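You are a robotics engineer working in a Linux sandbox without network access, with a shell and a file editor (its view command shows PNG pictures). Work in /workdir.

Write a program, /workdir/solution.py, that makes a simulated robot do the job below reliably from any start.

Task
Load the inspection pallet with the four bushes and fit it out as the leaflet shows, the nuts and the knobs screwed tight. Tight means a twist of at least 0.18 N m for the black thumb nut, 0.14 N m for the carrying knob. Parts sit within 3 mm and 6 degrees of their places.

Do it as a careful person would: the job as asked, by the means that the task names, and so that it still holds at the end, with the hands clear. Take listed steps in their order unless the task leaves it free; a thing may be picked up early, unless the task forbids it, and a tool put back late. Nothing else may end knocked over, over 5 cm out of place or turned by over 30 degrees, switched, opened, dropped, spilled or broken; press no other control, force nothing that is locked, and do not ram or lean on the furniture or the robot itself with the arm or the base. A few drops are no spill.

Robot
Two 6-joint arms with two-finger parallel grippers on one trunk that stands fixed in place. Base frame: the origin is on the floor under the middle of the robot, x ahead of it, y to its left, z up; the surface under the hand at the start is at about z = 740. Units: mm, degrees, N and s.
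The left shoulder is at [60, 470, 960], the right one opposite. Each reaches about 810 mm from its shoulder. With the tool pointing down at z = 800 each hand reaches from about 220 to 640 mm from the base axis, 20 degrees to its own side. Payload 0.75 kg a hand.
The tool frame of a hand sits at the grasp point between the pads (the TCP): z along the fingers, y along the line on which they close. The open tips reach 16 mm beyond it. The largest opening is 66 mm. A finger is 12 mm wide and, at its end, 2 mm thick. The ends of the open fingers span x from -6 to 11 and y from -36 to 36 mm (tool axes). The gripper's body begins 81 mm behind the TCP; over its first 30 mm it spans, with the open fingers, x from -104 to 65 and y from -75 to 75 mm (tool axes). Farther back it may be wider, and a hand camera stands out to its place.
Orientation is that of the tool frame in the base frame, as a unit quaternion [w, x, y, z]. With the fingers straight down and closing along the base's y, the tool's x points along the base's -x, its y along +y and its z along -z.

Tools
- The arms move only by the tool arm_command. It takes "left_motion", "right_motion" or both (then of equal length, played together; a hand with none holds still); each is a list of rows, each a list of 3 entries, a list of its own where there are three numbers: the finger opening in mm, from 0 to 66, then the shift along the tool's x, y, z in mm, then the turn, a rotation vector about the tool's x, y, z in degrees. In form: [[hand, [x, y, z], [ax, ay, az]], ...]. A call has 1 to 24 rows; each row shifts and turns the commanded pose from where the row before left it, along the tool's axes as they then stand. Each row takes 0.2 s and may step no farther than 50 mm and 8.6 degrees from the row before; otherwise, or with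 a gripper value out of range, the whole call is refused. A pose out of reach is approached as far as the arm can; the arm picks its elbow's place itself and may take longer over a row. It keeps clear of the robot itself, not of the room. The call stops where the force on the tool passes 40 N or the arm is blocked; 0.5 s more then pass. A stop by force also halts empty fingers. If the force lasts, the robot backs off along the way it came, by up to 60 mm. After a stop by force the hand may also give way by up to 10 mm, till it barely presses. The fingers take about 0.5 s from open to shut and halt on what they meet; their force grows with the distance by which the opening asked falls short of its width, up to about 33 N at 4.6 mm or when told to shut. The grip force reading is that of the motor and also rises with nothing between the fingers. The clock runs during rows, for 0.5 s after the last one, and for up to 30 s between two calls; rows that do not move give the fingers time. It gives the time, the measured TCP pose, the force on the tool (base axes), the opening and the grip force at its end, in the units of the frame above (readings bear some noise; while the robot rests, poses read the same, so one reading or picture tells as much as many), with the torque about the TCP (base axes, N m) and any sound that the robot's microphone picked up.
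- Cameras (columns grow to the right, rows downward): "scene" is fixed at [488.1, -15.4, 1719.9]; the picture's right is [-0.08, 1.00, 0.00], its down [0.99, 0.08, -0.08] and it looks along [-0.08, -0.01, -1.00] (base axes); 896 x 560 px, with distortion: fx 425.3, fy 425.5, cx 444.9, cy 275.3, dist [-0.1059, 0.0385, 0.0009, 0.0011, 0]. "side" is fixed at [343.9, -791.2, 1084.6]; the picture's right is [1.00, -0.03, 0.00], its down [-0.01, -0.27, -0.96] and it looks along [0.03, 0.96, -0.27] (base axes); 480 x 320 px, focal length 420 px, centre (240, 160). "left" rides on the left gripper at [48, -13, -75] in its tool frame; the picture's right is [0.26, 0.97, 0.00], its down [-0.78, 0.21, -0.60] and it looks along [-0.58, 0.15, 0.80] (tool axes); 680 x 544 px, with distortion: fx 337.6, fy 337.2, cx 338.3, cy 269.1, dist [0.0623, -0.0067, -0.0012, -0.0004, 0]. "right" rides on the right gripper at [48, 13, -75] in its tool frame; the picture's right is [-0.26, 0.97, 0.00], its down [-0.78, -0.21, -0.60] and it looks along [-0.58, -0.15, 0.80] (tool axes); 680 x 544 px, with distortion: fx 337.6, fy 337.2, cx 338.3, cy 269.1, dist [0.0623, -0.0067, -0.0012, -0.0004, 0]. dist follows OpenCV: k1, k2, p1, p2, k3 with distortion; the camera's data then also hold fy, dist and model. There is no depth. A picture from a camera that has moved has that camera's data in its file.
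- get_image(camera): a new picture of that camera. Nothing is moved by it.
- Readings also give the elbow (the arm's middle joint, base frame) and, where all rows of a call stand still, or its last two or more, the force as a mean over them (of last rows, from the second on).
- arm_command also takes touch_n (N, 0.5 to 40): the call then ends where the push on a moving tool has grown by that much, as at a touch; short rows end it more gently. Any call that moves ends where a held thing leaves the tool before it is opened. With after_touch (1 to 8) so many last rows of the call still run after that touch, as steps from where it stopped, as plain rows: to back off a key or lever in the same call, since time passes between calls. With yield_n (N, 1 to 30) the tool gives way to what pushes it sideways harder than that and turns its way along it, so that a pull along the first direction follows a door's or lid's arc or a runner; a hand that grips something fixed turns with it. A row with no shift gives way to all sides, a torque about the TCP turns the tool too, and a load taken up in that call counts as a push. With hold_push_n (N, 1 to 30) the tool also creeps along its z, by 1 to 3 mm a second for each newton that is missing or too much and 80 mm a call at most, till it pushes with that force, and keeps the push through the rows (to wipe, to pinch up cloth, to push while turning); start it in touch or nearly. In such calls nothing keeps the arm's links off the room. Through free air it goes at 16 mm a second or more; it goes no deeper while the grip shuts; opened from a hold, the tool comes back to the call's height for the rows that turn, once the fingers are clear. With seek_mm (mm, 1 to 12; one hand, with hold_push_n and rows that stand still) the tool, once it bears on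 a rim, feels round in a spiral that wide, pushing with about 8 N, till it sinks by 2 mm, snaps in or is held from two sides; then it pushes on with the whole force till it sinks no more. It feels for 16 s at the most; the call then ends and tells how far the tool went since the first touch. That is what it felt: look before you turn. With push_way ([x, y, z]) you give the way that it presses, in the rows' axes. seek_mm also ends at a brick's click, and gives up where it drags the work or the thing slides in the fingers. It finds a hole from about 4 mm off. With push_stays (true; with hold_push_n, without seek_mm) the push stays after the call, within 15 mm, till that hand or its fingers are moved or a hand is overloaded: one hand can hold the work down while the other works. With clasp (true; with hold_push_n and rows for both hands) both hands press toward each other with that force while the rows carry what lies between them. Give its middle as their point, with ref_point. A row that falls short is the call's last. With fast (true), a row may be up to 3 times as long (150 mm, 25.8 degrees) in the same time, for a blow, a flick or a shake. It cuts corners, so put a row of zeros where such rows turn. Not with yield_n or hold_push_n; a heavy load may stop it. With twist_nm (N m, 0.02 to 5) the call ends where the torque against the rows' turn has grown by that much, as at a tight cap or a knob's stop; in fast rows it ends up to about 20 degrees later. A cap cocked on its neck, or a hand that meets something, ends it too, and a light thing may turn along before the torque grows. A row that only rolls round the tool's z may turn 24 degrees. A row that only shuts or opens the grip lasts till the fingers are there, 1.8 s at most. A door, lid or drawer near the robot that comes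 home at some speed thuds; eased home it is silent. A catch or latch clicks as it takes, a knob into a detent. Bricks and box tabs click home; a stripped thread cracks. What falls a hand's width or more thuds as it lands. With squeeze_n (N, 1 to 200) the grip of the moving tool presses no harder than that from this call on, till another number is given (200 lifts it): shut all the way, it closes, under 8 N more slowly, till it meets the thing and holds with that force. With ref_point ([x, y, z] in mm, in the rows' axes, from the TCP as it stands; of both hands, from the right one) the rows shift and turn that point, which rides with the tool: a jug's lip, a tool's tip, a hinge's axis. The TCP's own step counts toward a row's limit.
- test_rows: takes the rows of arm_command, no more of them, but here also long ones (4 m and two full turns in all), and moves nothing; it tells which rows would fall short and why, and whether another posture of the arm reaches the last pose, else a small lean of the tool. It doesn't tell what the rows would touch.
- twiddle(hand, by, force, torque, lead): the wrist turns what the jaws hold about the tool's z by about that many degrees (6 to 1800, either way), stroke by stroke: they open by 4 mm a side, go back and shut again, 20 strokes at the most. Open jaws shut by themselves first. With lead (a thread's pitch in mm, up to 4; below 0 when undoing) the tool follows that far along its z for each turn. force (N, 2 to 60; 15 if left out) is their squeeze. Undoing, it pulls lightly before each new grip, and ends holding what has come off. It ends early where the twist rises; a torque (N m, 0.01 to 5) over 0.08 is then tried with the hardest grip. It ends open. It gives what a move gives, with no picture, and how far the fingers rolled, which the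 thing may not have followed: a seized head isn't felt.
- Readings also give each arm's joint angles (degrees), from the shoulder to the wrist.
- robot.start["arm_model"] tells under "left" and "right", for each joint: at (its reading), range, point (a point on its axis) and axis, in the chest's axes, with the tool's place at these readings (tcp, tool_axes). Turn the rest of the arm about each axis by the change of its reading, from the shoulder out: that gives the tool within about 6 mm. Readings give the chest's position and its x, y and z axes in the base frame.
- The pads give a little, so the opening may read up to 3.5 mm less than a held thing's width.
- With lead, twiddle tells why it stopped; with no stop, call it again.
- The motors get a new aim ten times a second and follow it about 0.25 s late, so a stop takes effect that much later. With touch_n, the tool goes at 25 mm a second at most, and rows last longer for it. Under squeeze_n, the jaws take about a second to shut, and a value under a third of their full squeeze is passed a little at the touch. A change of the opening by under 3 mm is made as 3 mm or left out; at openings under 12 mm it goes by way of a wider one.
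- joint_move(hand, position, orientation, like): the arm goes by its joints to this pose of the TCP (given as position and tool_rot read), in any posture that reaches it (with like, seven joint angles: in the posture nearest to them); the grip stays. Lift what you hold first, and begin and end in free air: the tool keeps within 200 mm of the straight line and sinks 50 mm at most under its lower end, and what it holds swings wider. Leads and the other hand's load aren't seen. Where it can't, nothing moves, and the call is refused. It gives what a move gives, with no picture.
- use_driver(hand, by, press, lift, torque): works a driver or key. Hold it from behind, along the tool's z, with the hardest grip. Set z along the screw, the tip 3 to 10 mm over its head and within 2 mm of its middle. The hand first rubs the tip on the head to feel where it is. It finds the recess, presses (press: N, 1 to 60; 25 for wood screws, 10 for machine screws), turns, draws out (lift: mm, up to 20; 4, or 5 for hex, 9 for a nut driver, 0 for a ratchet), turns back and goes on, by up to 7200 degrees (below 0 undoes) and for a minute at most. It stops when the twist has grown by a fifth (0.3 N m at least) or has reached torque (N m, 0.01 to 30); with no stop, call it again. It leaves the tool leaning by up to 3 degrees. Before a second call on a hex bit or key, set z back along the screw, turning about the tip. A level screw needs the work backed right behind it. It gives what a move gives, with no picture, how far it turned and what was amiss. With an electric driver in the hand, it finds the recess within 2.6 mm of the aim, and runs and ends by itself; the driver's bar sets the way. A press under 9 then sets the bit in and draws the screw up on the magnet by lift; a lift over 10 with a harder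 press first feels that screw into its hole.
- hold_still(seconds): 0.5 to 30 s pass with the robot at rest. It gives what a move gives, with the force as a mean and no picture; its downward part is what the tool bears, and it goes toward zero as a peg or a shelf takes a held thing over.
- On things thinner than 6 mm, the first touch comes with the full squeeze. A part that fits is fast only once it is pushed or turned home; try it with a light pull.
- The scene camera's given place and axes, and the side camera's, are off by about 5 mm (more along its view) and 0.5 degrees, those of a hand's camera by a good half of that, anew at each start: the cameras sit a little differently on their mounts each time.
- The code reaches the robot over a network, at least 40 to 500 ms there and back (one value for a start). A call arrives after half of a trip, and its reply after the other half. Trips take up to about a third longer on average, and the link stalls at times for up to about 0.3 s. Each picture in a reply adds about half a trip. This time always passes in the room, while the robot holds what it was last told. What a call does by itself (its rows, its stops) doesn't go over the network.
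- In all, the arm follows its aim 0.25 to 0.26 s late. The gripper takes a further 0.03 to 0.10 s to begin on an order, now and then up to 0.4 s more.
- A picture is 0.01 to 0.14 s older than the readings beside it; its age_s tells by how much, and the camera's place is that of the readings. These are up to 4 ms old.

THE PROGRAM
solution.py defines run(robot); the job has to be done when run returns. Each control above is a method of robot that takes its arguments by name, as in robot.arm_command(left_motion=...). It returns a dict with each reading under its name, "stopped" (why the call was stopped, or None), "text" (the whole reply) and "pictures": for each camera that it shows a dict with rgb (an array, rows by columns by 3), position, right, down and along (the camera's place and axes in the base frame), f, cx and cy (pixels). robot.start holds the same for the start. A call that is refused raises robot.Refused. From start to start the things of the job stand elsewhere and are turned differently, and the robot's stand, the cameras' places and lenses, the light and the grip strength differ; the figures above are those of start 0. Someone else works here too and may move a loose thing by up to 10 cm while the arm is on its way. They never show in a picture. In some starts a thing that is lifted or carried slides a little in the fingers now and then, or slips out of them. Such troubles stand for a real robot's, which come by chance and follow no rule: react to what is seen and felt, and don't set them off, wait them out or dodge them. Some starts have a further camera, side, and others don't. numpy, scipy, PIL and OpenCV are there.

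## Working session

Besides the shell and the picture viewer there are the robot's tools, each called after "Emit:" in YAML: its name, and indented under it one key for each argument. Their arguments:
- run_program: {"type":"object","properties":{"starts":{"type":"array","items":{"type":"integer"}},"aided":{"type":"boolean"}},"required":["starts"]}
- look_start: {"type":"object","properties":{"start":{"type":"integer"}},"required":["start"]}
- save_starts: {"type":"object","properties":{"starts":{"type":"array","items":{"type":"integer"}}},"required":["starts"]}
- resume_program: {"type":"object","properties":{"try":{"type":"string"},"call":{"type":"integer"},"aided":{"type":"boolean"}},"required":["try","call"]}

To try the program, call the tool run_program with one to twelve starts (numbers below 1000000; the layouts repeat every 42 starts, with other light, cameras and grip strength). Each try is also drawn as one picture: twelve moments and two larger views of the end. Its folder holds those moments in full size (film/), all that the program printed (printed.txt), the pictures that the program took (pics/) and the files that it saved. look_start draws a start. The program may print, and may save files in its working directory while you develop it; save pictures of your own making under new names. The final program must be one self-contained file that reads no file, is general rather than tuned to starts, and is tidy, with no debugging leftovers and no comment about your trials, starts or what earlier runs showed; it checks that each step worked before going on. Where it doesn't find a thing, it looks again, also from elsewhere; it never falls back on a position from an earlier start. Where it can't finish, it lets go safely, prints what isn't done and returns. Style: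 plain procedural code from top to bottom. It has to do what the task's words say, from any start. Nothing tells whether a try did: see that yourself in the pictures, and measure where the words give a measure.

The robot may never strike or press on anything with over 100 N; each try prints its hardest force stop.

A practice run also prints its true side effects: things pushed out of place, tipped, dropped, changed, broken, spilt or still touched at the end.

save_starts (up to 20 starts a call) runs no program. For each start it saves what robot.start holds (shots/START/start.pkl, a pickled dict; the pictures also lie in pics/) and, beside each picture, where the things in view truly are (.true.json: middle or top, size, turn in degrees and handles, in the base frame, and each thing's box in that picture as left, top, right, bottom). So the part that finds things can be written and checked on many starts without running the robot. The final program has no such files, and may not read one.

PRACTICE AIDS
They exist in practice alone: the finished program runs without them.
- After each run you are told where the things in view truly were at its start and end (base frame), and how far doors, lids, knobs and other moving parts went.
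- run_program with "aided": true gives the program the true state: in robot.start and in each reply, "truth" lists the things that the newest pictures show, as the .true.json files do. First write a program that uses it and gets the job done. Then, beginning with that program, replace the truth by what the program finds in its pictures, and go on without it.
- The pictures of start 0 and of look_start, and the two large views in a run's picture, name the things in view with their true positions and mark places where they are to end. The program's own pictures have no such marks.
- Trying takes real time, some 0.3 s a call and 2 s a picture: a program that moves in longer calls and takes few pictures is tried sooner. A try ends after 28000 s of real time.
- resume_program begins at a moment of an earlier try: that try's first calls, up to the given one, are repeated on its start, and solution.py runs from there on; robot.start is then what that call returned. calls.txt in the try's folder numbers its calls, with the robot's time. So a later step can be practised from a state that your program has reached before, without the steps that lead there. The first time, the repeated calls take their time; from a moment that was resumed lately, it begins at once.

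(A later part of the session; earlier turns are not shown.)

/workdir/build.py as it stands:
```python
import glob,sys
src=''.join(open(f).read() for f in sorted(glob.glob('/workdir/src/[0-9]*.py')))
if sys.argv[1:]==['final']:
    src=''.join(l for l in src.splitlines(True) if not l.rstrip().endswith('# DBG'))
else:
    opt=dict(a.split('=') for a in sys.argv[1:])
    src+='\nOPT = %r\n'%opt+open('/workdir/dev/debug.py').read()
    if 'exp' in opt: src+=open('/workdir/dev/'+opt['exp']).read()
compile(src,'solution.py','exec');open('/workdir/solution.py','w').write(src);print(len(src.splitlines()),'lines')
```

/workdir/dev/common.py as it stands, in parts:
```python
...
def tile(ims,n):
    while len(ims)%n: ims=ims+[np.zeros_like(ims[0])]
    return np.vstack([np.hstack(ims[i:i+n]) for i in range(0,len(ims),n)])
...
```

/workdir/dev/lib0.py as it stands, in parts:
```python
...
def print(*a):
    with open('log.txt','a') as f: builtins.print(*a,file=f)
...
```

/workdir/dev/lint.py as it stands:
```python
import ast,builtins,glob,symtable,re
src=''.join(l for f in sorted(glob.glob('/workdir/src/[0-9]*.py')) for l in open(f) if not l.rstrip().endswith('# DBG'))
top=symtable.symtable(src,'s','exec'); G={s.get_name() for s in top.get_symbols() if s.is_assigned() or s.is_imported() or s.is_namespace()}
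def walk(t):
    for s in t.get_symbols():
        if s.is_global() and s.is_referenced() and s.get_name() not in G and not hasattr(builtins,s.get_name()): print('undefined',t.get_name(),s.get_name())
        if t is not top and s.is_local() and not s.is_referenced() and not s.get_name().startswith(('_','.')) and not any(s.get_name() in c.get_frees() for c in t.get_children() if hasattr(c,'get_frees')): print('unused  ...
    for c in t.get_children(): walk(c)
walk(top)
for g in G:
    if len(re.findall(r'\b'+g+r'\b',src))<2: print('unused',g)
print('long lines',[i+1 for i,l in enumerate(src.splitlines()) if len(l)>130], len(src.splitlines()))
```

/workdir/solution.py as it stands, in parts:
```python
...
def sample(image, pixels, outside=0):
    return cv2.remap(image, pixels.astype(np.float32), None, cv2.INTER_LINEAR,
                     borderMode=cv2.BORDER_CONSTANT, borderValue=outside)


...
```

```bash
cd /workdir; d=$(ls -dt runs/* | head -1); echo $d; grep -E "^S (skew|square|MADE|AFTER|TROUBLE)|^END|Error|   !" $d/log.txt | cut -c1-150; python3 build.py final; diff sol_029.py solution.py
```

```text
runs/033_start4878
S square 203 right 18 10.345623416145198 28.0
S skew 206 -14.0 
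S skew 208 -14.6 
S skew 218 0.9 
S MADE 14 True
S skew 223 15.2 
S square 223 right 50 44.484320518076444 48.0
S skew 227 14.9 
S skew 229 14.8 
S skew 238 -0.4 
S skew 243 -0.2 
S AFTER -0.15955610040496992 False
S square 249 right 50 14.53565436275805 32.0
S skew 252 23.8 
S skew 254 23.9 
S skew 263 0.1 
S MADE -24 True
S skew 268 -23.7 
S square 268 left 18 53.32890720509935 56.0
S skew 274 -23.9 
S skew 276 -24.1 
S skew 285 0.0 
S skew 293 0.2 
S AFTER 0.19332429279383234 False
END 302 sim 574 real 402
1757 lines
52a53,54
> # A clamp that is turned out of line by more degrees than this is set right.
> SKEW = 4
779c781
<     job["open"] = [{"kind": kind, "place": upright(x, y, part["level"], 90), "entry": part["entry"], "turned": 0.0}
---
>     job["open"] = [{"kind": kind, "place": upright(x, y, part["level"], 90), "entry": part["entry"], "turned": 0.0, "skew": 0.0}
945a948,965
> def clamp_pose(job, seat, skew):
>     """The pose of the clamp under this nut's seat, if it is turned out of line by so many degrees."""
>     return seat_pose(job, seat) @ upright(0, 0, -PARTS["clamp"]["top"], skew)
> 
> 
> def track_clamp(job, seat, view):
>     """Measure how far the clamp under this nut is turned out of line."""
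>     hidden, pose, least = view["hidden"].copy(), clamp_pose(job, seat, seat["skew"]), 16
>     blot(hidden, view, carry(part_in(job, seat)["pose"], part_points("nut")), 5)
>     for turned, tries in ((2, 4), (20, 30)):
>         fit = best_fit(view, lambda eye: part_edges("clamp", eye), pose, pose[:3, 3],
>                        np.diag([0.7, 0.7, 0.7, 0.3, 0.3, turned]) ** 2, hidden, tries, 0.85)
>         if fit["hits"] >= least and fit["share"] >= 0.6:
>             seat["skew"], least = wrapped(heading((inv(seat_pose(job, seat)) @ fit["pose"])[:, 0]), 180), 1.2 * fit["hits"]
>         if fit["share"] >= 0.75:
>             break
> 
> 
1281a1302,1314
> def plan_squaring(job, seat):
>     """The easiest grip on the clamp under a nut: astride its near end, or on both of its ends."""
>     beside = [other for other in job["fitted"] if norm((other["place"] - seat["place"])[:2, 3]) > 1]
>     reliefs, plans = relief_of(dict(job, fitted=beside), None), []
>     for arm, (back, across, width) in product(job["arms"], ((21, 0, 18), (0, 90, 50))):
>         points = hand_points(arm, width)
>         for lean, side in product(LEANS[2:], (0, 180)):
>             hold = upright(0, 0, 0, side + across) @ grip_pose(upright(-back, 0, 0), 6.5, 0, lean)
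>             cost = max(pose_cost(arm, clamp_pose(job, seat, skew) @ hold, points, reliefs) for skew in (0, seat["skew"]))
>             plans.append({"cost": cost, "arm": arm, "hold": hold, "width": width})
>     return min(plans, key=cost_of)
> 
> 
1352c1385
<         askew = fallen(place) or kind == "clamp" and abs(wrapped(heading(place[:, 0]), 180)) > 4
---
>         askew = fallen(place) or kind == "clamp" and abs(wrapped(heading(place[:, 0]), 180)) > SKEW
1502a1536,1584
> def look_at_stud(job, arm, seat):
>     """A new picture of a threaded part, by which the pallet and the clamp under a nut are measured."""
>     view = hand_view(arm)
>     if track_pallet(job, arm, view) and seat["kind"] == "nut":
>         track_clamp(job, seat, view)
>     return view
> 
> 
> def square_clamp(job, seat):
>     """Grip the clamp under a loose nut and turn it back in line. Tells whether it is in line then."""
>     plan = plan_squaring(job, seat)
>     arm = plan["arm"]
> 
>     def goal(skew, above):
>         return raised(clamp_pose(job, seat, skew) @ plan["hold"], above)
> 
>     def in_line():
>         steer(arm, goal(seat["skew"], 13))
>         look_at_stud(job, arm, seat)
>         return abs(seat["skew"]) < SKEW - 1
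> 
>     if plan["cost"] > 90:
>         return False
>     use_arm(job, arm)
>     arm["opening"] = min(plan["width"] + 20, 66)
>     travel(arm, goal(seat["skew"], 36), TRANSIT - 20)
>     look_at_stud(job, arm, seat)
>     for _ in range(3):
>         if in_line():
>             return True
>         steer(arm, goal(seat["skew"], 3), 3)
>         settle(arm, goal(seat["skew"], 0), 1.0, 1.5)
>         set_grip(arm, 0)
>         if grips(arm, plan["width"]):
>             follow(arm, line_to(arm, goal(0, 0), 4), False)
>             seat["skew"] = 0.0
>         let_go(arm, 20)
>     return in_line()
> 
> 
> def swing_back(job, seat, plan):
>     """Swing the open fingers back round a threaded part and look at it."""
>     arm, first = plan["arm"], (plan["first"], plan["lean"])
>     height = rest_height(seat) + PARTS[seat["kind"]]["grips"][0][0] + 5
>     way = np.linspace(stance(arm), first, int(np.abs(first - stance(arm)).max() / (8 - plan["lean"] / 12)) + 2)
>     follow(arm, [joints_for(arm, grip_pose(seat_pose(job, seat), height, *each)) for each in way], not arm["astray"])
>     return look_at_stud(job, arm, seat)
> 
> 
1504c1586
<     """Swing the open fingers back round a threaded part, look at it, and grip it again."""
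---
>     """Grip a threaded part for the next stroke. If its clamp has turned, set that right first and grip higher up."""
1507,1511c1589,1593
<     way = np.linspace(stance(arm), first, int(np.abs(first - stance(arm)).max() / (8 - plan["lean"] / 12)) + 2)
<     follow(arm, [joints_for(arm, grip_pose(seat_pose(job, seat), rest_height(seat) + height + 5, *each)) for each in way],
<            not arm["astray"])
<     view = hand_view(arm)
<     track_pallet(job, arm, view)
---
>     view = swing_back(job, seat, plan)
>     if abs(seat["skew"]) > SKEW and not seat.get("stuck"):
>         seat["stuck"], plan["height"] = not square_clamp(job, seat), height + 1.5
>         reach_for(job, seat, plan)
>         view = swing_back(job, seat, plan)
1561a1644
>     seat["stuck"] = True
1569a1653,1654
>     if abs(seat["skew"]) > 6:
>         print(f"Not done: a clamp is {abs(seat['skew']):.0f} degrees out of line.")
1607a1693,1696
> def work_left(job):
>     return len(job["open"]), len(slack(job)), round(sum(rest_height(seat) for seat in slack(job)))
> 
> 
1643c1732
<     sure, tries, since = False, 0, clock(job)
---
>     sure, least, tries, since = False, work_left(job), 0, clock(job)
1645d1733
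<         to_do = len(job["open"]), len(slack(job))
1658,1659c1746,1747
<         if to_do != (len(job["open"]), len(slack(job))):
<             tries, since = 0, clock(job)
---
>         if work_left(job) < least:
>             least, tries, since = work_left(job), 0, clock(job)
```

```bash
cd /workdir; grep -c "DBG\|OPT\|log(" solution.py; python3 dev/lint.py | grep -v "unused local"; cp solution.py sol_034.py; cp -r src src_034; python3 -c "
import random
random.seed(34)
L=random.sample([l for l in range(42) if l!=6],9)+[6]
print(L,[l+42*random.randrange(130,300) for l in L])"
```

```text
1
unused run
long lines [] 1757
[34, 23, 38, 1, 15, 39, 25, 24, 4, 6] [10030, 8759, 9152, 6469, 11733, 10959, 7123, 6492, 8404, 9162]
```

```bash
cd /workdir; grep -n "DBG\|OPT\|log(" solution.py
```

```text
473:    level = np.log(sample(view["rgb"], pixels) + 8)
```

Emit:
run_program:
  starts: [10030,8759,9152,6469,11733,10959,7123,6492,8404,9162]

```text
start 10030: the program ran to its end; ended at 2627 s after 1262 calls; force stops 0; side effects: none; picture: runs/034_start10030/film.png
truly, at the start (base frame, mm): inspection pallet middle [459.0, -15.0, 777.0], turned -90.0 degrees; blue mandrel middle [363.0, -197.0, 764.0], turned 95.0 degrees; turned bush middle [340.0, 103.0, 751.0], turned -116.0 degrees; blue mandrel middle [367.0, -251.0, 764.0], turned 95.0 degrees; turned bush middle [460.0, 219.0, 751.0], turned 99.0 degrees; blue mandrel middle [416.0, -192.0, 764.0], turned 95.0 degrees; turned bush middle [374.0, 187.0, 751.0], turned -3.0 degrees; blue mandrel middle [421.0, -246.0, 764.0], turned 95.0 degrees; turned bush middle [559.0, 151.0, 751.0], turned 61.0 degrees; datum ball middle [470.0, -187.0, 771.0], turned 95.0 degrees; datum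 ball middle [475.0, -241.0, 771.0], turned 95.0 degrees; datum ball middle [524.0, -182.0, 771.0], turned 95.0 degrees; bridge clamp middle [282.0, -159.0, 745.0], turned -124.0 degrees; bridge clamp middle [277.0, 4.0, 745.0], turned 148.0 degrees; black thumb nut middle [353.0, 3.0, 747.0], turned 94.0 degrees; carrying knob middle [352.0, -73.0, 760.0], turned 68.0 degrees
truly, at the end (base frame, mm): inspection pallet middle [457.0, -15.0, 777.0], turned -90.0 degrees; blue mandrel middle [422.0, 26.0, 765.0], turned 38.0 degrees; turned bush middle [492.0, -57.0, 780.0], turned -156.0 degrees; blue mandrel middle [422.0, -57.0, 765.0], turned 78.0 degrees; turned bush middle [493.0, 26.0, 780.0], turned 56.0 degrees; blue mandrel middle [493.0, -57.0, 765.0], turned 50.0 degrees; turned bush middle [423.0, 26.0, 780.0], turned 0.0 degrees; blue mandrel middle [493.0, 27.0, 766.0], turned 25.0 degrees; turned bush middle [422.0, -57.0, 780.0], turned 40.0 degrees; datum ball middle [405.0, 85.0, 772.0], turned 88.0 degrees; datum ball middle [406.0, -116.0, 772.0], turned 103.0 degrees; datum ball middle [509.0, 85.0, 772.0], turned 120.0 degrees; bridge clamp middle [458.0, -57.0, 796.0], turned -89.0 degrees; bridge clamp middle [457.0, 26.0, 796.0], turned 89.0 degrees; black thumb nut middle [457.0, -57.0, 808.0], turned 83.0 degrees; carrying knob middle [457.0, 86.0, 781.0], turned 106.0 degrees
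A nut is as tight as the fingers can make it: its twist reached 0.18 N m.
A nut is tight: its twist reached 0.34 N m.
A knob is tight: its twist reached 0.27 N m.
A knob is tight: its twist reached 0.27 N m.

start 8759: the program ran to its end; ended at 2314 s after 1140 calls; force stops 0; side effects: none; picture: runs/034_start8759/film.png
truly, at the start (base frame, mm): inspection pallet middle [474.0, -130.0, 777.0], turned -88.0 degrees; blue mandrel middle [360.0, -296.0, 764.0], turned 82.0 degrees; turned bush middle [386.0, 37.0, 751.0], turned 158.0 degrees; blue mandrel middle [352.0, -349.0, 764.0], turned 82.0 degrees; turned bush middle [274.0, 75.0, 751.0], turned 60.0 degrees; blue mandrel middle [413.0, -304.0, 764.0], turned 82.0 degrees; turned bush middle [560.0, 45.0, 751.0], turned 0.0 degrees; blue mandrel middle [405.0, -357.0, 764.0], turned 82.0 degrees; turned bush middle [477.0, 48.0, 751.0], turned -63.0 degrees; datum ball middle [466.0, -312.0, 771.0], turned 82.0 degrees; datum ball middle [459.0, -365.0, 771.0], turned 82.0 degrees; datum ball middle [520.0, -319.0, 771.0], turned 82.0 degrees; bridge clamp middle [427.0, 110.0, 745.0], turned -95.0 degrees; bridge clamp middle [249.0, -125.0, 745.0], turned -19.0 degrees; black thumb nut middle [283.0, -451.0, 747.0], turned -86.0 degrees; carrying knob middle [326.0, -148.0, 760.0], turned -56.0 degrees
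truly, at the end (base frame, mm): inspection pallet middle [469.0, -135.0, 777.0], turned -86.0 degrees; blue mandrel middle [507.0, -174.0, 765.0], turned 88.0 degrees; turned bush middle [506.0, -174.0, 780.0], turned 137.0 degrees; blue mandrel middle [436.0, -179.0, 765.0], turned 80.0 degrees; turned bush middle [436.0, -179.0, 780.0], turned 32.0 degrees; blue mandrel middle [501.0, -90.0, 765.0], turned 30.0 degrees; turned bush middle [429.0, -96.0, 780.0], turned -12.0 degrees; blue mandrel middle [429.0, -96.0, 766.0], turned 82.0 degrees; turned bush middle [500.0, -90.0, 780.0], turned -103.0 degrees; datum ball middle [409.0, -39.0, 772.0], turned 100.0 degrees; datum ball middle [424.0, -239.0, 772.0], turned 99.0 degrees; datum ball middle [513.0, -31.0, 772.0], turned 130.0 degrees; bridge clamp middle [466.0, -93.0, 796.0], turned -87.0 degrees; bridge clamp middle [473.0, -176.0, 796.0], turned -87.0 degrees; black thumb nut middle [472.0, -177.0, 808.0], turned -43.0 degrees; carrying knob middle [461.0, -34.0, 781.0], turned -36.0 degrees
A nut is tight: its twist reached 0.34 N m.
A nut is tight: its twist reached 0.34 N m.
A knob is tight: its twist reached 0.27 N m.
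A knob is tight: its twist reached 0.27 N m.

start 9152: the program ran to its end; ended at 2350 s after 1184 calls; force stops 0; side effects: none; picture: runs/034_start9152/film.png
truly, at the start (base frame, mm): inspection pallet middle [453.0, -65.0, 777.0], turned -93.0 degrees; blue mandrel middle [335.0, -247.0, 764.0], turned 88.0 degrees; turned bush middle [312.0, 133.0, 751.0], turned 158.0 degrees; blue mandrel middle [334.0, -301.0, 764.0], turned 88.0 degrees; turned bush middle [326.0, 38.0, 751.0], turned -123.0 degrees; blue mandrel middle [389.0, -249.0, 764.0], turned 88.0 degrees; turned bush middle [403.0, 118.0, 751.0], turned 117.0 degrees; blue mandrel middle [387.0, -303.0, 764.0], turned 88.0 degrees; turned bush middle [482.0, 146.0, 751.0], turned -175.0 degrees; datum ball middle [443.0, -251.0, 771.0], turned 88.0 degrees; datum ball middle [441.0, -305.0, 771.0], turned 88.0 degrees; datum ball middle [497.0, -253.0, 771.0], turned 88.0 degrees; bridge clamp middle [554.0, 139.0, 745.0], turned 150.0 degrees; bridge clamp middle [282.0, -261.0, 745.0], turned -9.0 degrees; black thumb nut middle [299.0, -86.0, 747.0], turned 18.0 degrees; carrying knob middle [306.0, -365.0, 760.0], turned -156.0 degrees
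truly, at the end (base frame, mm): inspection pallet middle [448.0, -64.0, 777.0], turned -90.0 degrees; blue mandrel middle [484.0, -107.0, 766.0], turned 83.0 degrees; turned bush middle [414.0, -106.0, 780.0], turned 99.0 degrees; blue mandrel middle [484.0, -23.0, 765.0], turned 147.0 degrees; turned bush middle [485.0, -106.0, 780.0], turned -143.0 degrees; blue mandrel middle [413.0, -22.0, 765.0], turned 78.0 degrees; turned bush middle [483.0, -23.0, 780.0], turned 78.0 degrees; blue mandrel middle [413.0, -106.0, 765.0], turned 79.0 degrees; turned bush middle [414.0, -22.0, 780.0], turned 172.0 degrees; datum ball middle [500.0, 36.0, 772.0], turned -148.0 degrees; datum ball middle [396.0, -164.0, 772.0], turned 107.0 degrees; datum ball middle [397.0, 36.0, 772.0], turned 116.0 degrees; bridge clamp middle [448.0, -23.0, 796.0], turned 90.0 degrees; bridge clamp middle [449.0, -107.0, 796.0], turned 90.0 degrees; black thumb nut middle [448.0, -22.0, 808.0], turned -30.0 degrees; carrying knob middle [448.0, -165.0, 781.0], turned -118.0 degrees
A nut is tight: its twist reached 0.34 N m.
A nut is tight: its twist reached 0.34 N m.
A knob is tight: its twist reached 0.27 N m.
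A knob is tight: its twist reached 0.27 N m.

start 6469: the program ran to its end; ended at 2617 s after 1396 calls; force stops 0; side effects: none; picture: runs/034_start6469/film.png
truly, at the start (base frame, mm): inspection pallet middle [480.0, -9.0, 777.0], turned -84.0 degrees; blue mandrel middle [377.0, -206.0, 764.0], turned 91.0 degrees; turned bush middle [378.0, 162.0, 751.0], turned 10.0 degrees; blue mandrel middle [377.0, -260.0, 764.0], turned 91.0 degrees; turned bush middle [377.0, 238.0, 751.0], turned -129.0 degrees; blue mandrel middle [431.0, -205.0, 764.0], turned 91.0 degrees; turned bush middle [453.0, 167.0, 751.0], turned 145.0 degrees; blue mandrel middle [431.0, -259.0, 764.0], turned 91.0 degrees; turned bush middle [545.0, 165.0, 751.0], turned 71.0 degrees; datum ball middle [485.0, -205.0, 771.0], turned 91.0 degrees; datum ball middle [485.0, -259.0, 771.0], turned 91.0 degrees; datum ball middle [539.0, -204.0, 771.0], turned 91.0 degrees; bridge clamp middle [293.0, -200.0, 745.0], turned 130.0 degrees; bridge clamp middle [351.0, -16.0, 745.0], turned 82.0 degrees; black thumb nut middle [302.0, -98.0, 747.0], turned 159.0 degrees; carrying knob middle [259.0, 61.0, 760.0], turned 66.0 degrees
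truly, at the end (base frame, mm): inspection pallet middle [474.0, -7.0, 777.0], turned -84.0 degrees; blue mandrel middle [505.0, 38.0, 765.0], turned 170.0 degrees; turned bush middle [512.0, -46.0, 780.0], turned -51.0 degrees; blue mandrel middle [442.0, -52.0, 765.0], turned 73.0 degrees; turned bush middle [442.0, -52.0, 780.0], turned -65.0 degrees; blue mandrel middle [513.0, -46.0, 765.0], turned 117.0 degrees; turned bush middle [435.0, 31.0, 780.0], turned 138.0 degrees; blue mandrel middle [434.0, 31.0, 765.0], turned 176.0 degrees; turned bush middle [505.0, 37.0, 780.0], turned 106.0 degrees; datum ball middle [412.0, 87.0, 772.0], turned 146.0 degrees; datum ball middle [433.0, -112.0, 772.0], turned 97.0 degrees; datum ball middle [515.0, 97.0, 772.0], turned -157.0 degrees; bridge clamp middle [478.0, -49.0, 796.0], turned -84.0 degrees; bridge clamp middle [469.0, 34.0, 796.0], turned 96.0 degrees; black thumb nut middle [469.0, 34.0, 808.0], turned 107.0 degrees; carrying knob middle [463.0, 93.0, 781.0], turned 106.0 degrees
Trying again: stopped in row 5 (left hand): the held thing left the tool.
Trying again: stopped in row 4 (left hand): the held thing left the tool.
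A nut is tight: its twist reached 0.34 N m.
A nut is tight: its twist reached 0.34 N m.
A knob is tight: its twist reached 0.27 N m.
Trying again: the knob is not where it was.
A knob is tight: its twist reached 0.27 N m.

start 11733: the program ran to its end; ended at 2613 s after 1349 calls; force stops 0; side effects: none; picture: runs/034_start11733/film.png
truly, at the start (base frame, mm): inspection pallet middle [505.0, -129.0, 777.0], turned -88.0 degrees; blue mandrel middle [398.0, -300.0, 764.0], turned 85.0 degrees; turned bush middle [462.0, 67.0, 751.0], turned -99.0 degrees; blue mandrel middle [393.0, -354.0, 764.0], turned 85.0 degrees; turned bush middle [606.0, 130.0, 751.0], turned -86.0 degrees; blue mandrel middle [451.0, -304.0, 764.0], turned 85.0 degrees; turned bush middle [542.0, 65.0, 751.0], turned 99.0 degrees; blue mandrel middle [447.0, -358.0, 764.0], turned 85.0 degrees; turned bush middle [360.0, 80.0, 751.0], turned 35.0 degrees; datum ball middle [505.0, -309.0, 771.0], turned 85.0 degrees; datum ball middle [501.0, -362.0, 771.0], turned 85.0 degrees; datum ball middle [559.0, -313.0, 771.0], turned 85.0 degrees; bridge clamp middle [380.0, -111.0, 745.0], turned 112.0 degrees; bridge clamp middle [618.0, 23.0, 745.0], turned -14.0 degrees; black thumb nut middle [346.0, -194.0, 747.0], turned 41.0 degrees; carrying knob middle [626.0, -37.0, 760.0], turned 77.0 degrees
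truly, at the end (base frame, mm): inspection pallet middle [502.0, -128.0, 777.0], turned -87.0 degrees; blue mandrel middle [469.0, -172.0, 765.0], turned 74.0 degrees; turned bush middle [534.0, -84.0, 780.0], turned -133.0 degrees; blue mandrel middle [541.0, -168.0, 766.0], turned 90.0 degrees; turned bush middle [464.0, -87.0, 780.0], turned -135.0 degrees; blue mandrel middle [535.0, -84.0, 765.0], turned 122.0 degrees; turned bush middle [470.0, -172.0, 780.0], turned 52.0 degrees; blue mandrel middle [464.0, -87.0, 766.0], turned 89.0 degrees; turned bush middle [541.0, -168.0, 780.0], turned 7.0 degrees; datum ball middle [456.0, -231.0, 772.0], turned 96.0 degrees; datum ball middle [445.0, -30.0, 772.0], turned 114.0 degrees; datum ball middle [548.0, -25.0, 772.0], turned 141.0 degrees; bridge clamp middle [504.0, -170.0, 796.0], turned 93.0 degrees; bridge clamp middle [500.0, -85.0, 796.0], turned -85.0 degrees; black thumb nut middle [505.0, -170.0, 808.0], turned -16.0 degrees; carrying knob middle [496.0, -27.0, 781.0], turned 124.0 degrees
A nut is tight: its twist reached 0.34 N m.
A nut is tight: its twist reached 0.34 N m.
A knob is tight: its twist reached 0.27 N m.
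A knob is tight: its twist reached 0.27 N m.

start 10959: the program ran to its end; ended at 2859 s after 1585 calls; force stops 0; side effects: none; picture: runs/034_start10959/film.png
truly, at the start (base frame, mm): inspection pallet middle [526.0, 11.0, 777.0], turned -77.0 degrees; blue mandrel middle [430.0, -191.0, 764.0], turned 81.0 degrees; turned bush middle [334.0, -115.0, 751.0], turned -103.0 degrees; blue mandrel middle [422.0, -244.0, 764.0], turned 81.0 degrees; turned bush middle [385.0, 239.0, 751.0], turned -93.0 degrees; blue mandrel middle [483.0, -199.0, 764.0], turned 81.0 degrees; turned bush middle [452.0, 234.0, 751.0], turned -158.0 degrees; blue mandrel middle [475.0, -252.0, 764.0], turned 81.0 degrees; turned bush middle [602.0, 204.0, 751.0], turned 9.0 degrees; datum ball middle [537.0, -207.0, 771.0], turned 81.0 degrees; datum ball middle [528.0, -261.0, 771.0], turned 81.0 degrees; datum ball middle [590.0, -216.0, 771.0], turned 81.0 degrees; bridge clamp middle [362.0, 91.0, 745.0], turned 69.0 degrees; bridge clamp middle [385.0, -24.0, 745.0], turned -169.0 degrees; black thumb nut middle [335.0, -225.0, 747.0], turned 158.0 degrees; carrying knob middle [330.0, -4.0, 760.0], turned 88.0 degrees
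truly, at the end (base frame, mm): inspection pallet middle [520.0, 3.0, 777.0], turned -80.0 degrees; blue mandrel middle [477.0, 38.0, 765.0], turned 148.0 degrees; turned bush middle [561.0, -33.0, 780.0], turned -64.0 degrees; blue mandrel middle [562.0, -32.0, 765.0], turned 160.0 degrees; turned bush middle [493.0, -44.0, 780.0], turned -12.0 degrees; blue mandrel middle [548.0, 50.0, 766.0], turned 150.0 degrees; turned bush middle [478.0, 38.0, 780.0], turned -167.0 degrees; blue mandrel middle [492.0, -44.0, 765.0], turned 97.0 degrees; turned bush middle [548.0, 50.0, 780.0], turned 1.0 degrees; datum ball middle [451.0, 92.0, 772.0], turned 136.0 degrees; datum ball middle [486.0, -105.0, 772.0], turned 98.0 degrees; datum ball middle [554.0, 110.0, 772.0], turned 149.0 degrees; bridge clamp middle [512.0, 44.0, 796.0], turned 100.0 degrees; bridge clamp middle [527.0, -39.0, 796.0], turned 102.0 degrees; black thumb nut middle [512.0, 44.0, 808.0], turned 27.0 degrees; carrying knob middle [502.0, 102.0, 781.0], turned 128.0 degrees
Trying again: the bush is not where it was.
A nut is tight: its twist reached 0.34 N m.
A nut is tight: its twist reached 0.34 N m.
A knob is tight: its twist reached 0.27 N m.
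A knob is tight: its twist reached 0.27 N m.

start 7123: the program ran to its end; ended at 2134 s after 1198 calls; force stops 0; side effects: none; picture: runs/034_start7123/film.png
truly, at the start (base frame, mm): inspection pallet middle [459.0, -15.0, 777.0], turned -90.0 degrees; blue mandrel middle [345.0, -177.0, 764.0], turned 86.0 degrees; turned bush middle [291.0, 127.0, 751.0], turned -137.0 degrees; blue mandrel middle [341.0, -231.0, 764.0], turned 86.0 degrees; turned bush middle [424.0, 174.0, 751.0], turned 113.0 degrees; blue mandrel middle [398.0, -181.0, 764.0], turned 86.0 degrees; turned bush middle [708.0, 228.0, 751.0], turned -74.0 degrees; blue mandrel middle [395.0, -235.0, 764.0], turned 86.0 degrees; turned bush middle [502.0, 188.0, 751.0], turned 164.0 degrees; datum ball middle [452.0, -185.0, 771.0], turned 86.0 degrees; datum ball middle [449.0, -238.0, 771.0], turned 86.0 degrees; datum ball middle [506.0, -188.0, 771.0], turned 86.0 degrees; bridge clamp middle [572.0, 100.0, 745.0], turned -172.0 degrees; bridge clamp middle [347.0, 16.0, 745.0], turned -75.0 degrees; black thumb nut middle [288.0, -108.0, 747.0], turned -87.0 degrees; carrying knob middle [355.0, -326.0, 760.0], turned 10.0 degrees
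truly, at the end (base frame, mm): inspection pallet middle [457.0, -11.0, 777.0], turned -88.0 degrees; blue mandrel middle [491.0, 32.0, 765.0], turned 149.0 degrees; turned bush middle [492.0, -52.0, 780.0], turned -179.0 degrees; blue mandrel middle [422.0, -54.0, 765.0], turned 67.0 degrees; turned bush middle [421.0, 29.0, 780.0], turned 112.0 degrees; blue mandrel middle [493.0, -52.0, 765.0], turned 30.0 degrees; turned bush middle [422.0, -54.0, 780.0], turned -57.0 degrees; blue mandrel middle [420.0, 30.0, 765.0], turned 45.0 degrees; turned bush middle [490.0, 32.0, 780.0], turned 163.0 degrees; datum ball middle [402.0, 87.0, 772.0], turned 68.0 degrees; datum ball middle [407.0, -113.0, 772.0], turned 90.0 degrees; datum ball middle [506.0, 90.0, 772.0], turned 99.0 degrees; bridge clamp middle [456.0, 30.0, 796.0], turned 93.0 degrees; bridge clamp middle [458.0, -53.0, 796.0], turned -88.0 degrees; black thumb nut middle [455.0, 31.0, 808.0], turned -128.0 degrees; carrying knob middle [460.0, -112.0, 781.0], turned 46.0 degrees
A nut is tight: its twist reached 0.34 N m.
A nut is tight: its twist reached 0.34 N m.
A knob is tight: its twist reached 0.27 N m.
A knob is tight: its twist reached 0.27 N m.

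start 6492: the program ran to its end; ended at 2481 s after 1422 calls; force stops 0; side effects: none; picture: runs/034_start6492/film.png
truly, at the start (base frame, mm): inspection pallet middle [477.0, -51.0, 777.0], turned -91.0 degrees; blue mandrel middle [429.0, -226.0, 764.0], turned 79.0 degrees; turned bush middle [415.0, 167.0, 751.0], turned 118.0 degrees; blue mandrel middle [418.0, -279.0, 764.0], turned 79.0 degrees; turned bush middle [346.0, -47.0, 751.0], turned 175.0 degrees; blue mandrel middle [482.0, -236.0, 764.0], turned 79.0 degrees; turned bush middle [604.0, -11.0, 751.0], turned 89.0 degrees; blue mandrel middle [471.0, -289.0, 764.0], turned 79.0 degrees; turned bush middle [357.0, 35.0, 751.0], turned 146.0 degrees; datum ball middle [535.0, -246.0, 771.0], turned 79.0 degrees; datum ball middle [524.0, -299.0, 771.0], turned 79.0 degrees; datum ball middle [588.0, -257.0, 771.0], turned 79.0 degrees; bridge clamp middle [482.0, 164.0, 745.0], turned -160.0 degrees; bridge clamp middle [342.0, 107.0, 745.0], turned -107.0 degrees; black thumb nut middle [352.0, -239.0, 747.0], turned 44.0 degrees; carrying knob middle [400.0, -402.0, 760.0], turned 150.0 degrees
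truly, at the end (base frame, mm): inspection pallet middle [474.0, -49.0, 777.0], turned -89.0 degrees; blue mandrel middle [510.0, -91.0, 765.0], turned 64.0 degrees; turned bush middle [439.0, -8.0, 780.0], turned 83.0 degrees; blue mandrel middle [439.0, -92.0, 765.0], turned 67.0 degrees; turned bush middle [439.0, -91.0, 780.0], turned 156.0 degrees; blue mandrel middle [509.0, -7.0, 766.0], turned 20.0 degrees; turned bush middle [509.0, -6.0, 780.0], turned 67.0 degrees; blue mandrel middle [438.0, -8.0, 765.0], turned 97.0 degrees; turned bush middle [509.0, -91.0, 780.0], turned 130.0 degrees; datum ball middle [420.0, 50.0, 772.0], turned 118.0 degrees; datum ball middle [423.0, -150.0, 772.0], turned 90.0 degrees; datum ball middle [525.0, 51.0, 772.0], turned 138.0 degrees; bridge clamp middle [473.0, -8.0, 796.0], turned 92.0 degrees; bridge clamp middle [474.0, -91.0, 796.0], turned -90.0 degrees; black thumb nut middle [475.0, -91.0, 808.0], turned 10.0 degrees; carrying knob middle [476.0, -150.0, 781.0], turned -177.0 degrees
A nut is tight: its twist reached 0.34 N m.
A nut is as tight as the fingers can make it: its twist reached 0.18 N m.
A knob is tight: its twist reached 0.27 N m.
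A knob is tight: its twist reached 0.27 N m.

start 8404: the program ran to its end; ended at 3127 s after 1582 calls; force stops 0; side effects: none; picture: runs/034_start8404/film.png
truly, at the start (base frame, mm): inspection pallet middle [578.0, -122.0, 777.0], turned -99.0 degrees; blue mandrel middle [448.0, -311.0, 764.0], turned 91.0 degrees; turned bush middle [624.0, 50.0, 751.0], turned 86.0 degrees; blue mandrel middle [449.0, -365.0, 764.0], turned 91.0 degrees; turned bush middle [412.0, 124.0, 751.0], turned 178.0 degrees; blue mandrel middle [502.0, -311.0, 764.0], turned 91.0 degrees; turned bush middle [502.0, 71.0, 751.0], turned -68.0 degrees; blue mandrel middle [503.0, -365.0, 764.0], turned 91.0 degrees; turned bush middle [626.0, 128.0, 751.0], turned 99.0 degrees; datum ball middle [556.0, -310.0, 771.0], turned 91.0 degrees; datum ball middle [557.0, -364.0, 771.0], turned 91.0 degrees; datum ball middle [610.0, -310.0, 771.0], turned 91.0 degrees; bridge clamp middle [374.0, -156.0, 745.0], turned 20.0 degrees; bridge clamp middle [442.0, -28.0, 745.0], turned -47.0 degrees; black thumb nut middle [444.0, -209.0, 747.0], turned -153.0 degrees; carrying knob middle [421.0, 67.0, 760.0], turned 102.0 degrees
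truly, at the end (base frame, mm): inspection pallet middle [563.0, -127.0, 777.0], turned -92.0 degrees; blue mandrel middle [525.0, -168.0, 765.0], turned 98.0 degrees; turned bush middle [525.0, -168.0, 780.0], turned -30.0 degrees; blue mandrel middle [600.0, -87.0, 765.0], turned -178.0 degrees; turned bush middle [600.0, -87.0, 780.0], turned 120.0 degrees; blue mandrel middle [529.0, -83.0, 765.0], turned 166.0 degrees; turned bush middle [596.0, -170.0, 780.0], turned -110.0 degrees; blue mandrel middle [596.0, -170.0, 765.0], turned 134.0 degrees; turned bush middle [530.0, -83.0, 780.0], turned 23.0 degrees; datum ball middle [618.0, -29.0, 772.0], turned 160.0 degrees; datum ball middle [506.0, -225.0, 772.0], turned 108.0 degrees; datum ball middle [515.0, -25.0, 772.0], turned 99.0 degrees; bridge clamp middle [564.0, -85.0, 796.0], turned 87.0 degrees; bridge clamp middle [562.0, -168.0, 796.0], turned -93.0 degrees; black thumb nut middle [561.0, -169.0, 808.0], turned 176.0 degrees; carrying knob middle [566.0, -26.0, 781.0], turned 107.0 degrees
A nut is tight: its twist reached 0.34 N m.
A nut is tight: its twist reached 0.34 N m.
A knob is tight: its twist reached 0.27 N m.
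A knob is tight: its twist reached 0.27 N m.

start 9162: the program ran to its end; ended at 2796 s after 1497 calls; force stops 0; side effects: none; picture: runs/034_start9162/film.png
truly, at the start (base frame, mm): inspection pallet middle [538.0, -84.0, 777.0], turned -92.0 degrees; blue mandrel middle [393.0, -272.0, 764.0], turned 97.0 degrees; turned bush middle [415.0, 72.0, 751.0], turned 133.0 degrees; blue mandrel middle [400.0, -326.0, 764.0], turned 97.0 degrees; turned bush middle [333.0, 146.0, 751.0], turned 168.0 degrees; blue mandrel middle [447.0, -265.0, 764.0], turned 97.0 degrees; turned bush middle [507.0, 97.0, 751.0], turned 74.0 degrees; blue mandrel middle [454.0, -319.0, 764.0], turned 97.0 degrees; turned bush middle [580.0, 179.0, 751.0], turned -68.0 degrees; datum ball middle [500.0, -258.0, 771.0], turned 97.0 degrees; datum ball middle [507.0, -312.0, 771.0], turned 97.0 degrees; datum ball middle [554.0, -251.0, 771.0], turned 97.0 degrees; bridge clamp middle [595.0, 107.0, 745.0], turned 27.0 degrees; bridge clamp middle [311.0, -118.0, 745.0], turned -2.0 degrees; black thumb nut middle [391.0, -413.0, 747.0], turned 174.0 degrees; carrying knob middle [314.0, -222.0, 760.0], turned -51.0 degrees
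truly, at the end (base frame, mm): inspection pallet middle [525.0, -83.0, 777.0], turned -91.0 degrees; blue mandrel middle [488.0, -124.0, 765.0], turned 75.0 degrees; turned bush middle [488.0, -124.0, 780.0], turned 116.0 degrees; blue mandrel middle [561.0, -42.0, 765.0], turned 173.0 degrees; turned bush middle [558.0, -126.0, 780.0], turned 116.0 degrees; blue mandrel middle [490.0, -41.0, 765.0], turned 166.0 degrees; turned bush middle [561.0, -42.0, 780.0], turned 35.0 degrees; blue mandrel middle [559.0, -127.0, 765.0], turned 22.0 degrees; turned bush middle [491.0, -41.0, 780.0], turned -45.0 degrees; datum ball middle [579.0, 15.0, 772.0], turned 6.0 degrees; datum ball middle [470.0, -183.0, 772.0], turned 113.0 degrees; datum ball middle [475.0, 18.0, 772.0], turned 123.0 degrees; bridge clamp middle [525.0, -42.0, 796.0], turned 89.0 degrees; bridge clamp middle [524.0, -125.0, 796.0], turned -90.0 degrees; black thumb nut middle [526.0, -42.0, 808.0], turned 92.0 degrees; carrying knob middle [522.0, -184.0, 781.0], turned -43.0 degrees
A nut is tight: its twist reached 0.34 N m.
A nut is tight: its twist reached 0.34 N m.
A knob is tight: its twist reached 0.27 N m.
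A knob is tight: its twist reached 0.27 N m.
```

```bash
cd /workdir; ls -dt runs/* | head -10
```

```text
runs/034_start8404
runs/034_start10959
runs/034_start9162
runs/034_start11733
runs/034_start6492
runs/034_start6469
runs/034_start10030
runs/034_start8759
runs/034_start9152
runs/034_start7123
```

```bash
cd /workdir; cat > /tmp/chk.py <<'E'
import numpy as np
# pallet x,y,yaw | mandrels+bushes | balls | clamps x,y,yaw | nut | knob
T={10030:("457 -15 -90","422 26 492 -57 422 -57 493 26 493 -57 423 26 493 27 422 -57","405 85 406 -116 509 85","458 -57 -89 457 26 89","457 -57","457 86"),
8759:("469 -135 -86","507 -174 506 -174 436 -179 436 -179 501 -90 429 -96 429 -96 500 -90","409 -39 424 -239 513 -31","466 -93 -87 473 -176 -87","472 -177","461 -34"),
9152:("448 -64 -90","484 -107 414 -106 484 -23 485 -106 413 -22 483 -23 413 -106 414 -22","500 36 396 -164 397 36","448 -23 90 449 -107 90","448 -22","448 -165"),
6469:("474 -7 -84","505 38 512 -46 442 -52 442 -52 513 -46 435 31 434 31 505 37","412 87 433 -112 515 97","478 -49 -84 469 34 96","469 34","463 93"),
11733:("502 -128 -87","469 -172 534 -84 541 -168 464 -87 535 -84 470 -172 464 -87 541 -168","456 -231 445 -30 548 -25","504 -170 93 500 -85 -85","505 -170","496 -27"),
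10959:("520 3 -80","477 38 561 -33 562 -32 493 -44 548 50 478 38 492 -44 548 50","451 92 486 -105 554 110","512 44 100 527 -39 102","512 44","502 102"),
7123:("457 -11 -88","491 32 492 -52 422 -54 421 29 493 -52 422 -54 420 30 490 32","402 87 407 -113 506 90","456 30 93 458 -53 -88","455 31","460 -112"),
6492:("474 -49 -89","510 -91 439 -8 439 -92 439 -91 509 -7 509 -6 438 -8 509 -91","420 50 423 -150 525 51","473 -8 92 474 -91 -90","475 -91","476 -150"),
8404:("563 -127 -92","525 -168 525 -168 600 -87 600 -87 529 -83 596 -170 596 -170 530 -83","618 -29 506 -225 515 -25","564 -85 87 562 -168 -93","561 -169","566 -26"),
9162:("525 -83 -91","488 -124 488 -124 561 -42 558 -126 490 -41 561 -42 559 -127 491 -41","579 15 470 -183 475 18","525 -42 89 524 -125 -90","526 -42","522 -184")}
S=[[(42,36)],[(100,52)],[(42,0)],[(42,0)],[(100,0)]]
for s,t in T.items():
    v=[np.array(x.split(),float) for x in t]; a=np.radians(v[0][2]); R=np.array([[np.cos(a),-np.sin(a)],[np.sin(a),np.cos(a)]])
    c=v[3].reshape(2,3); v[3]=c[:,:2]
    e=[np.linalg.norm(np.abs((p.reshape(-1,2)-v[0][:2])@R)-q[0],axis=1).max() for p,q in zip(v[1:],S)]
    print(s,'worst mm',np.round(e,1),'clamp deg',(c[:,2]-v[0][2]+90)%180-90)
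E
python3 /tmp/chk.py; ls runs/034_start9162/film | tr '\n' ' '; python3 - <<'E'
import glob,cv2,sys,os,json,numpy as np
sys.path.insert(0,'/workdir/dev')
from common import tile
ims=[]
for d in sorted(glob.glob('/workdir/runs/034_*')):
    f=max(glob.glob(d+'/pics/*.png'),key=lambda f:int(os.path.basename(f).split('_')[0]))
    fr=sorted(glob.glob(d+'/film/*'))
    im=cv2.imread(d+'/film.png')[400:600,960:1280]
    print(d[-6:],cv2.imread(fr[-1]).shape,end=' ')
E
cmp solution.py sol_034.py && cmp solution.py runs/034_start9162/solution.py && echo same
```

```text
10030 worst mm [2.2 1.4 1.  0.  1. ] clamp deg [ 1. -1.]
8759 worst mm [2.1 1.2 1.4 0.1 1.6] clamp deg [-1. -1.]
9152 worst mm [2.  1.  1.4 0.  1. ] clamp deg [0. 0.]
6469 worst mm [2.4 0.9 1.  1.  0.8] clamp deg [0. 0.]
11733 worst mm [1.8 0.9 1.1 0.8 1.4] clamp deg [0. 2.]
10959 worst mm [2.  0.6 0.8 0.8 0.8] clamp deg [0. 2.]
7123 worst mm [2.5 1.5 1.1 0.5 1.2] clamp deg [1. 0.]
6492 worst mm [1.8 1.2 1.  0.3 1. ] clamp deg [ 1. -1.]
8404 worst mm [1.7 1.5 1.1 0.5 1.2] clamp deg [-1. -1.]
9162 worst mm [2.3 1.6 1.2 1.  1.6] clamp deg [0. 1.]
00_0s.png 01_75s.png 02_128s.png 03_261s.png 04_508s.png 05_700s.png 06_960s.png 07_1183s.png 08_1616s.png 09_2209s.png 10_2449s.png 11_2796s.png t10030 (400, 640, 3) t10959 (400, 640, 3) t11733 (400, 640, 3) rt6469 (400, 640, 3) rt6492 (400, 640, 3) rt7123 (400, 640, 3) rt8404 (400, 640, 3) rt8759 (400, 640, 3) rt9152 (400, 640, 3) rt9162 (400, 640, 3) same
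```

```bash
cd /workdir; python3 - <<'E'
import glob,cv2,sys,os,json,numpy as np
sys.path.insert(0,'/workdir/dev')
from common import tile
ims=[]
for d in sorted(glob.glob('/workdir/runs/034_*')):
    big=cv2.imread(d+'/film.png')[600:1000,0:640].astype(int)
    m=(big[...,0]>200)&(big[...,2]>200)&(big[...,1]<90); y,x=np.nonzero(m); cx,cy=int(np.median(x)),int(np.median(y))
    im=cv2.imread(sorted(glob.glob(d+'/film/*'))[-1])
    im=cv2.resize(cv2.getRectSubPix(im,(130,120),(cx,cy)),None,fx=2.4,fy=2.4,interpolation=cv2.INTER_CUBIC)
    cv2.putText(im,d.split('start')[1],(3,18),0,.6,(0,0,255),2); ims.append(im)
cv2.imwrite('/workdir/v/m.png',tile(ims,5))
E
```

```text
(no output)
```

View /workdir/v/m.png

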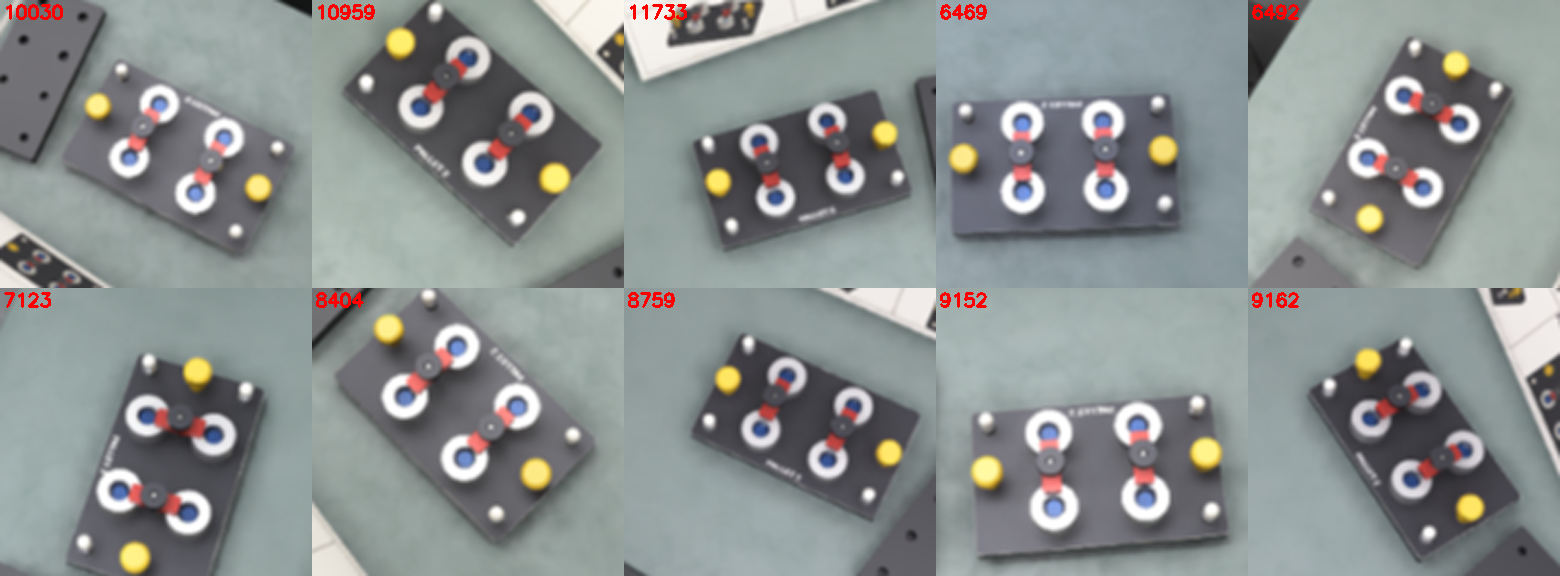

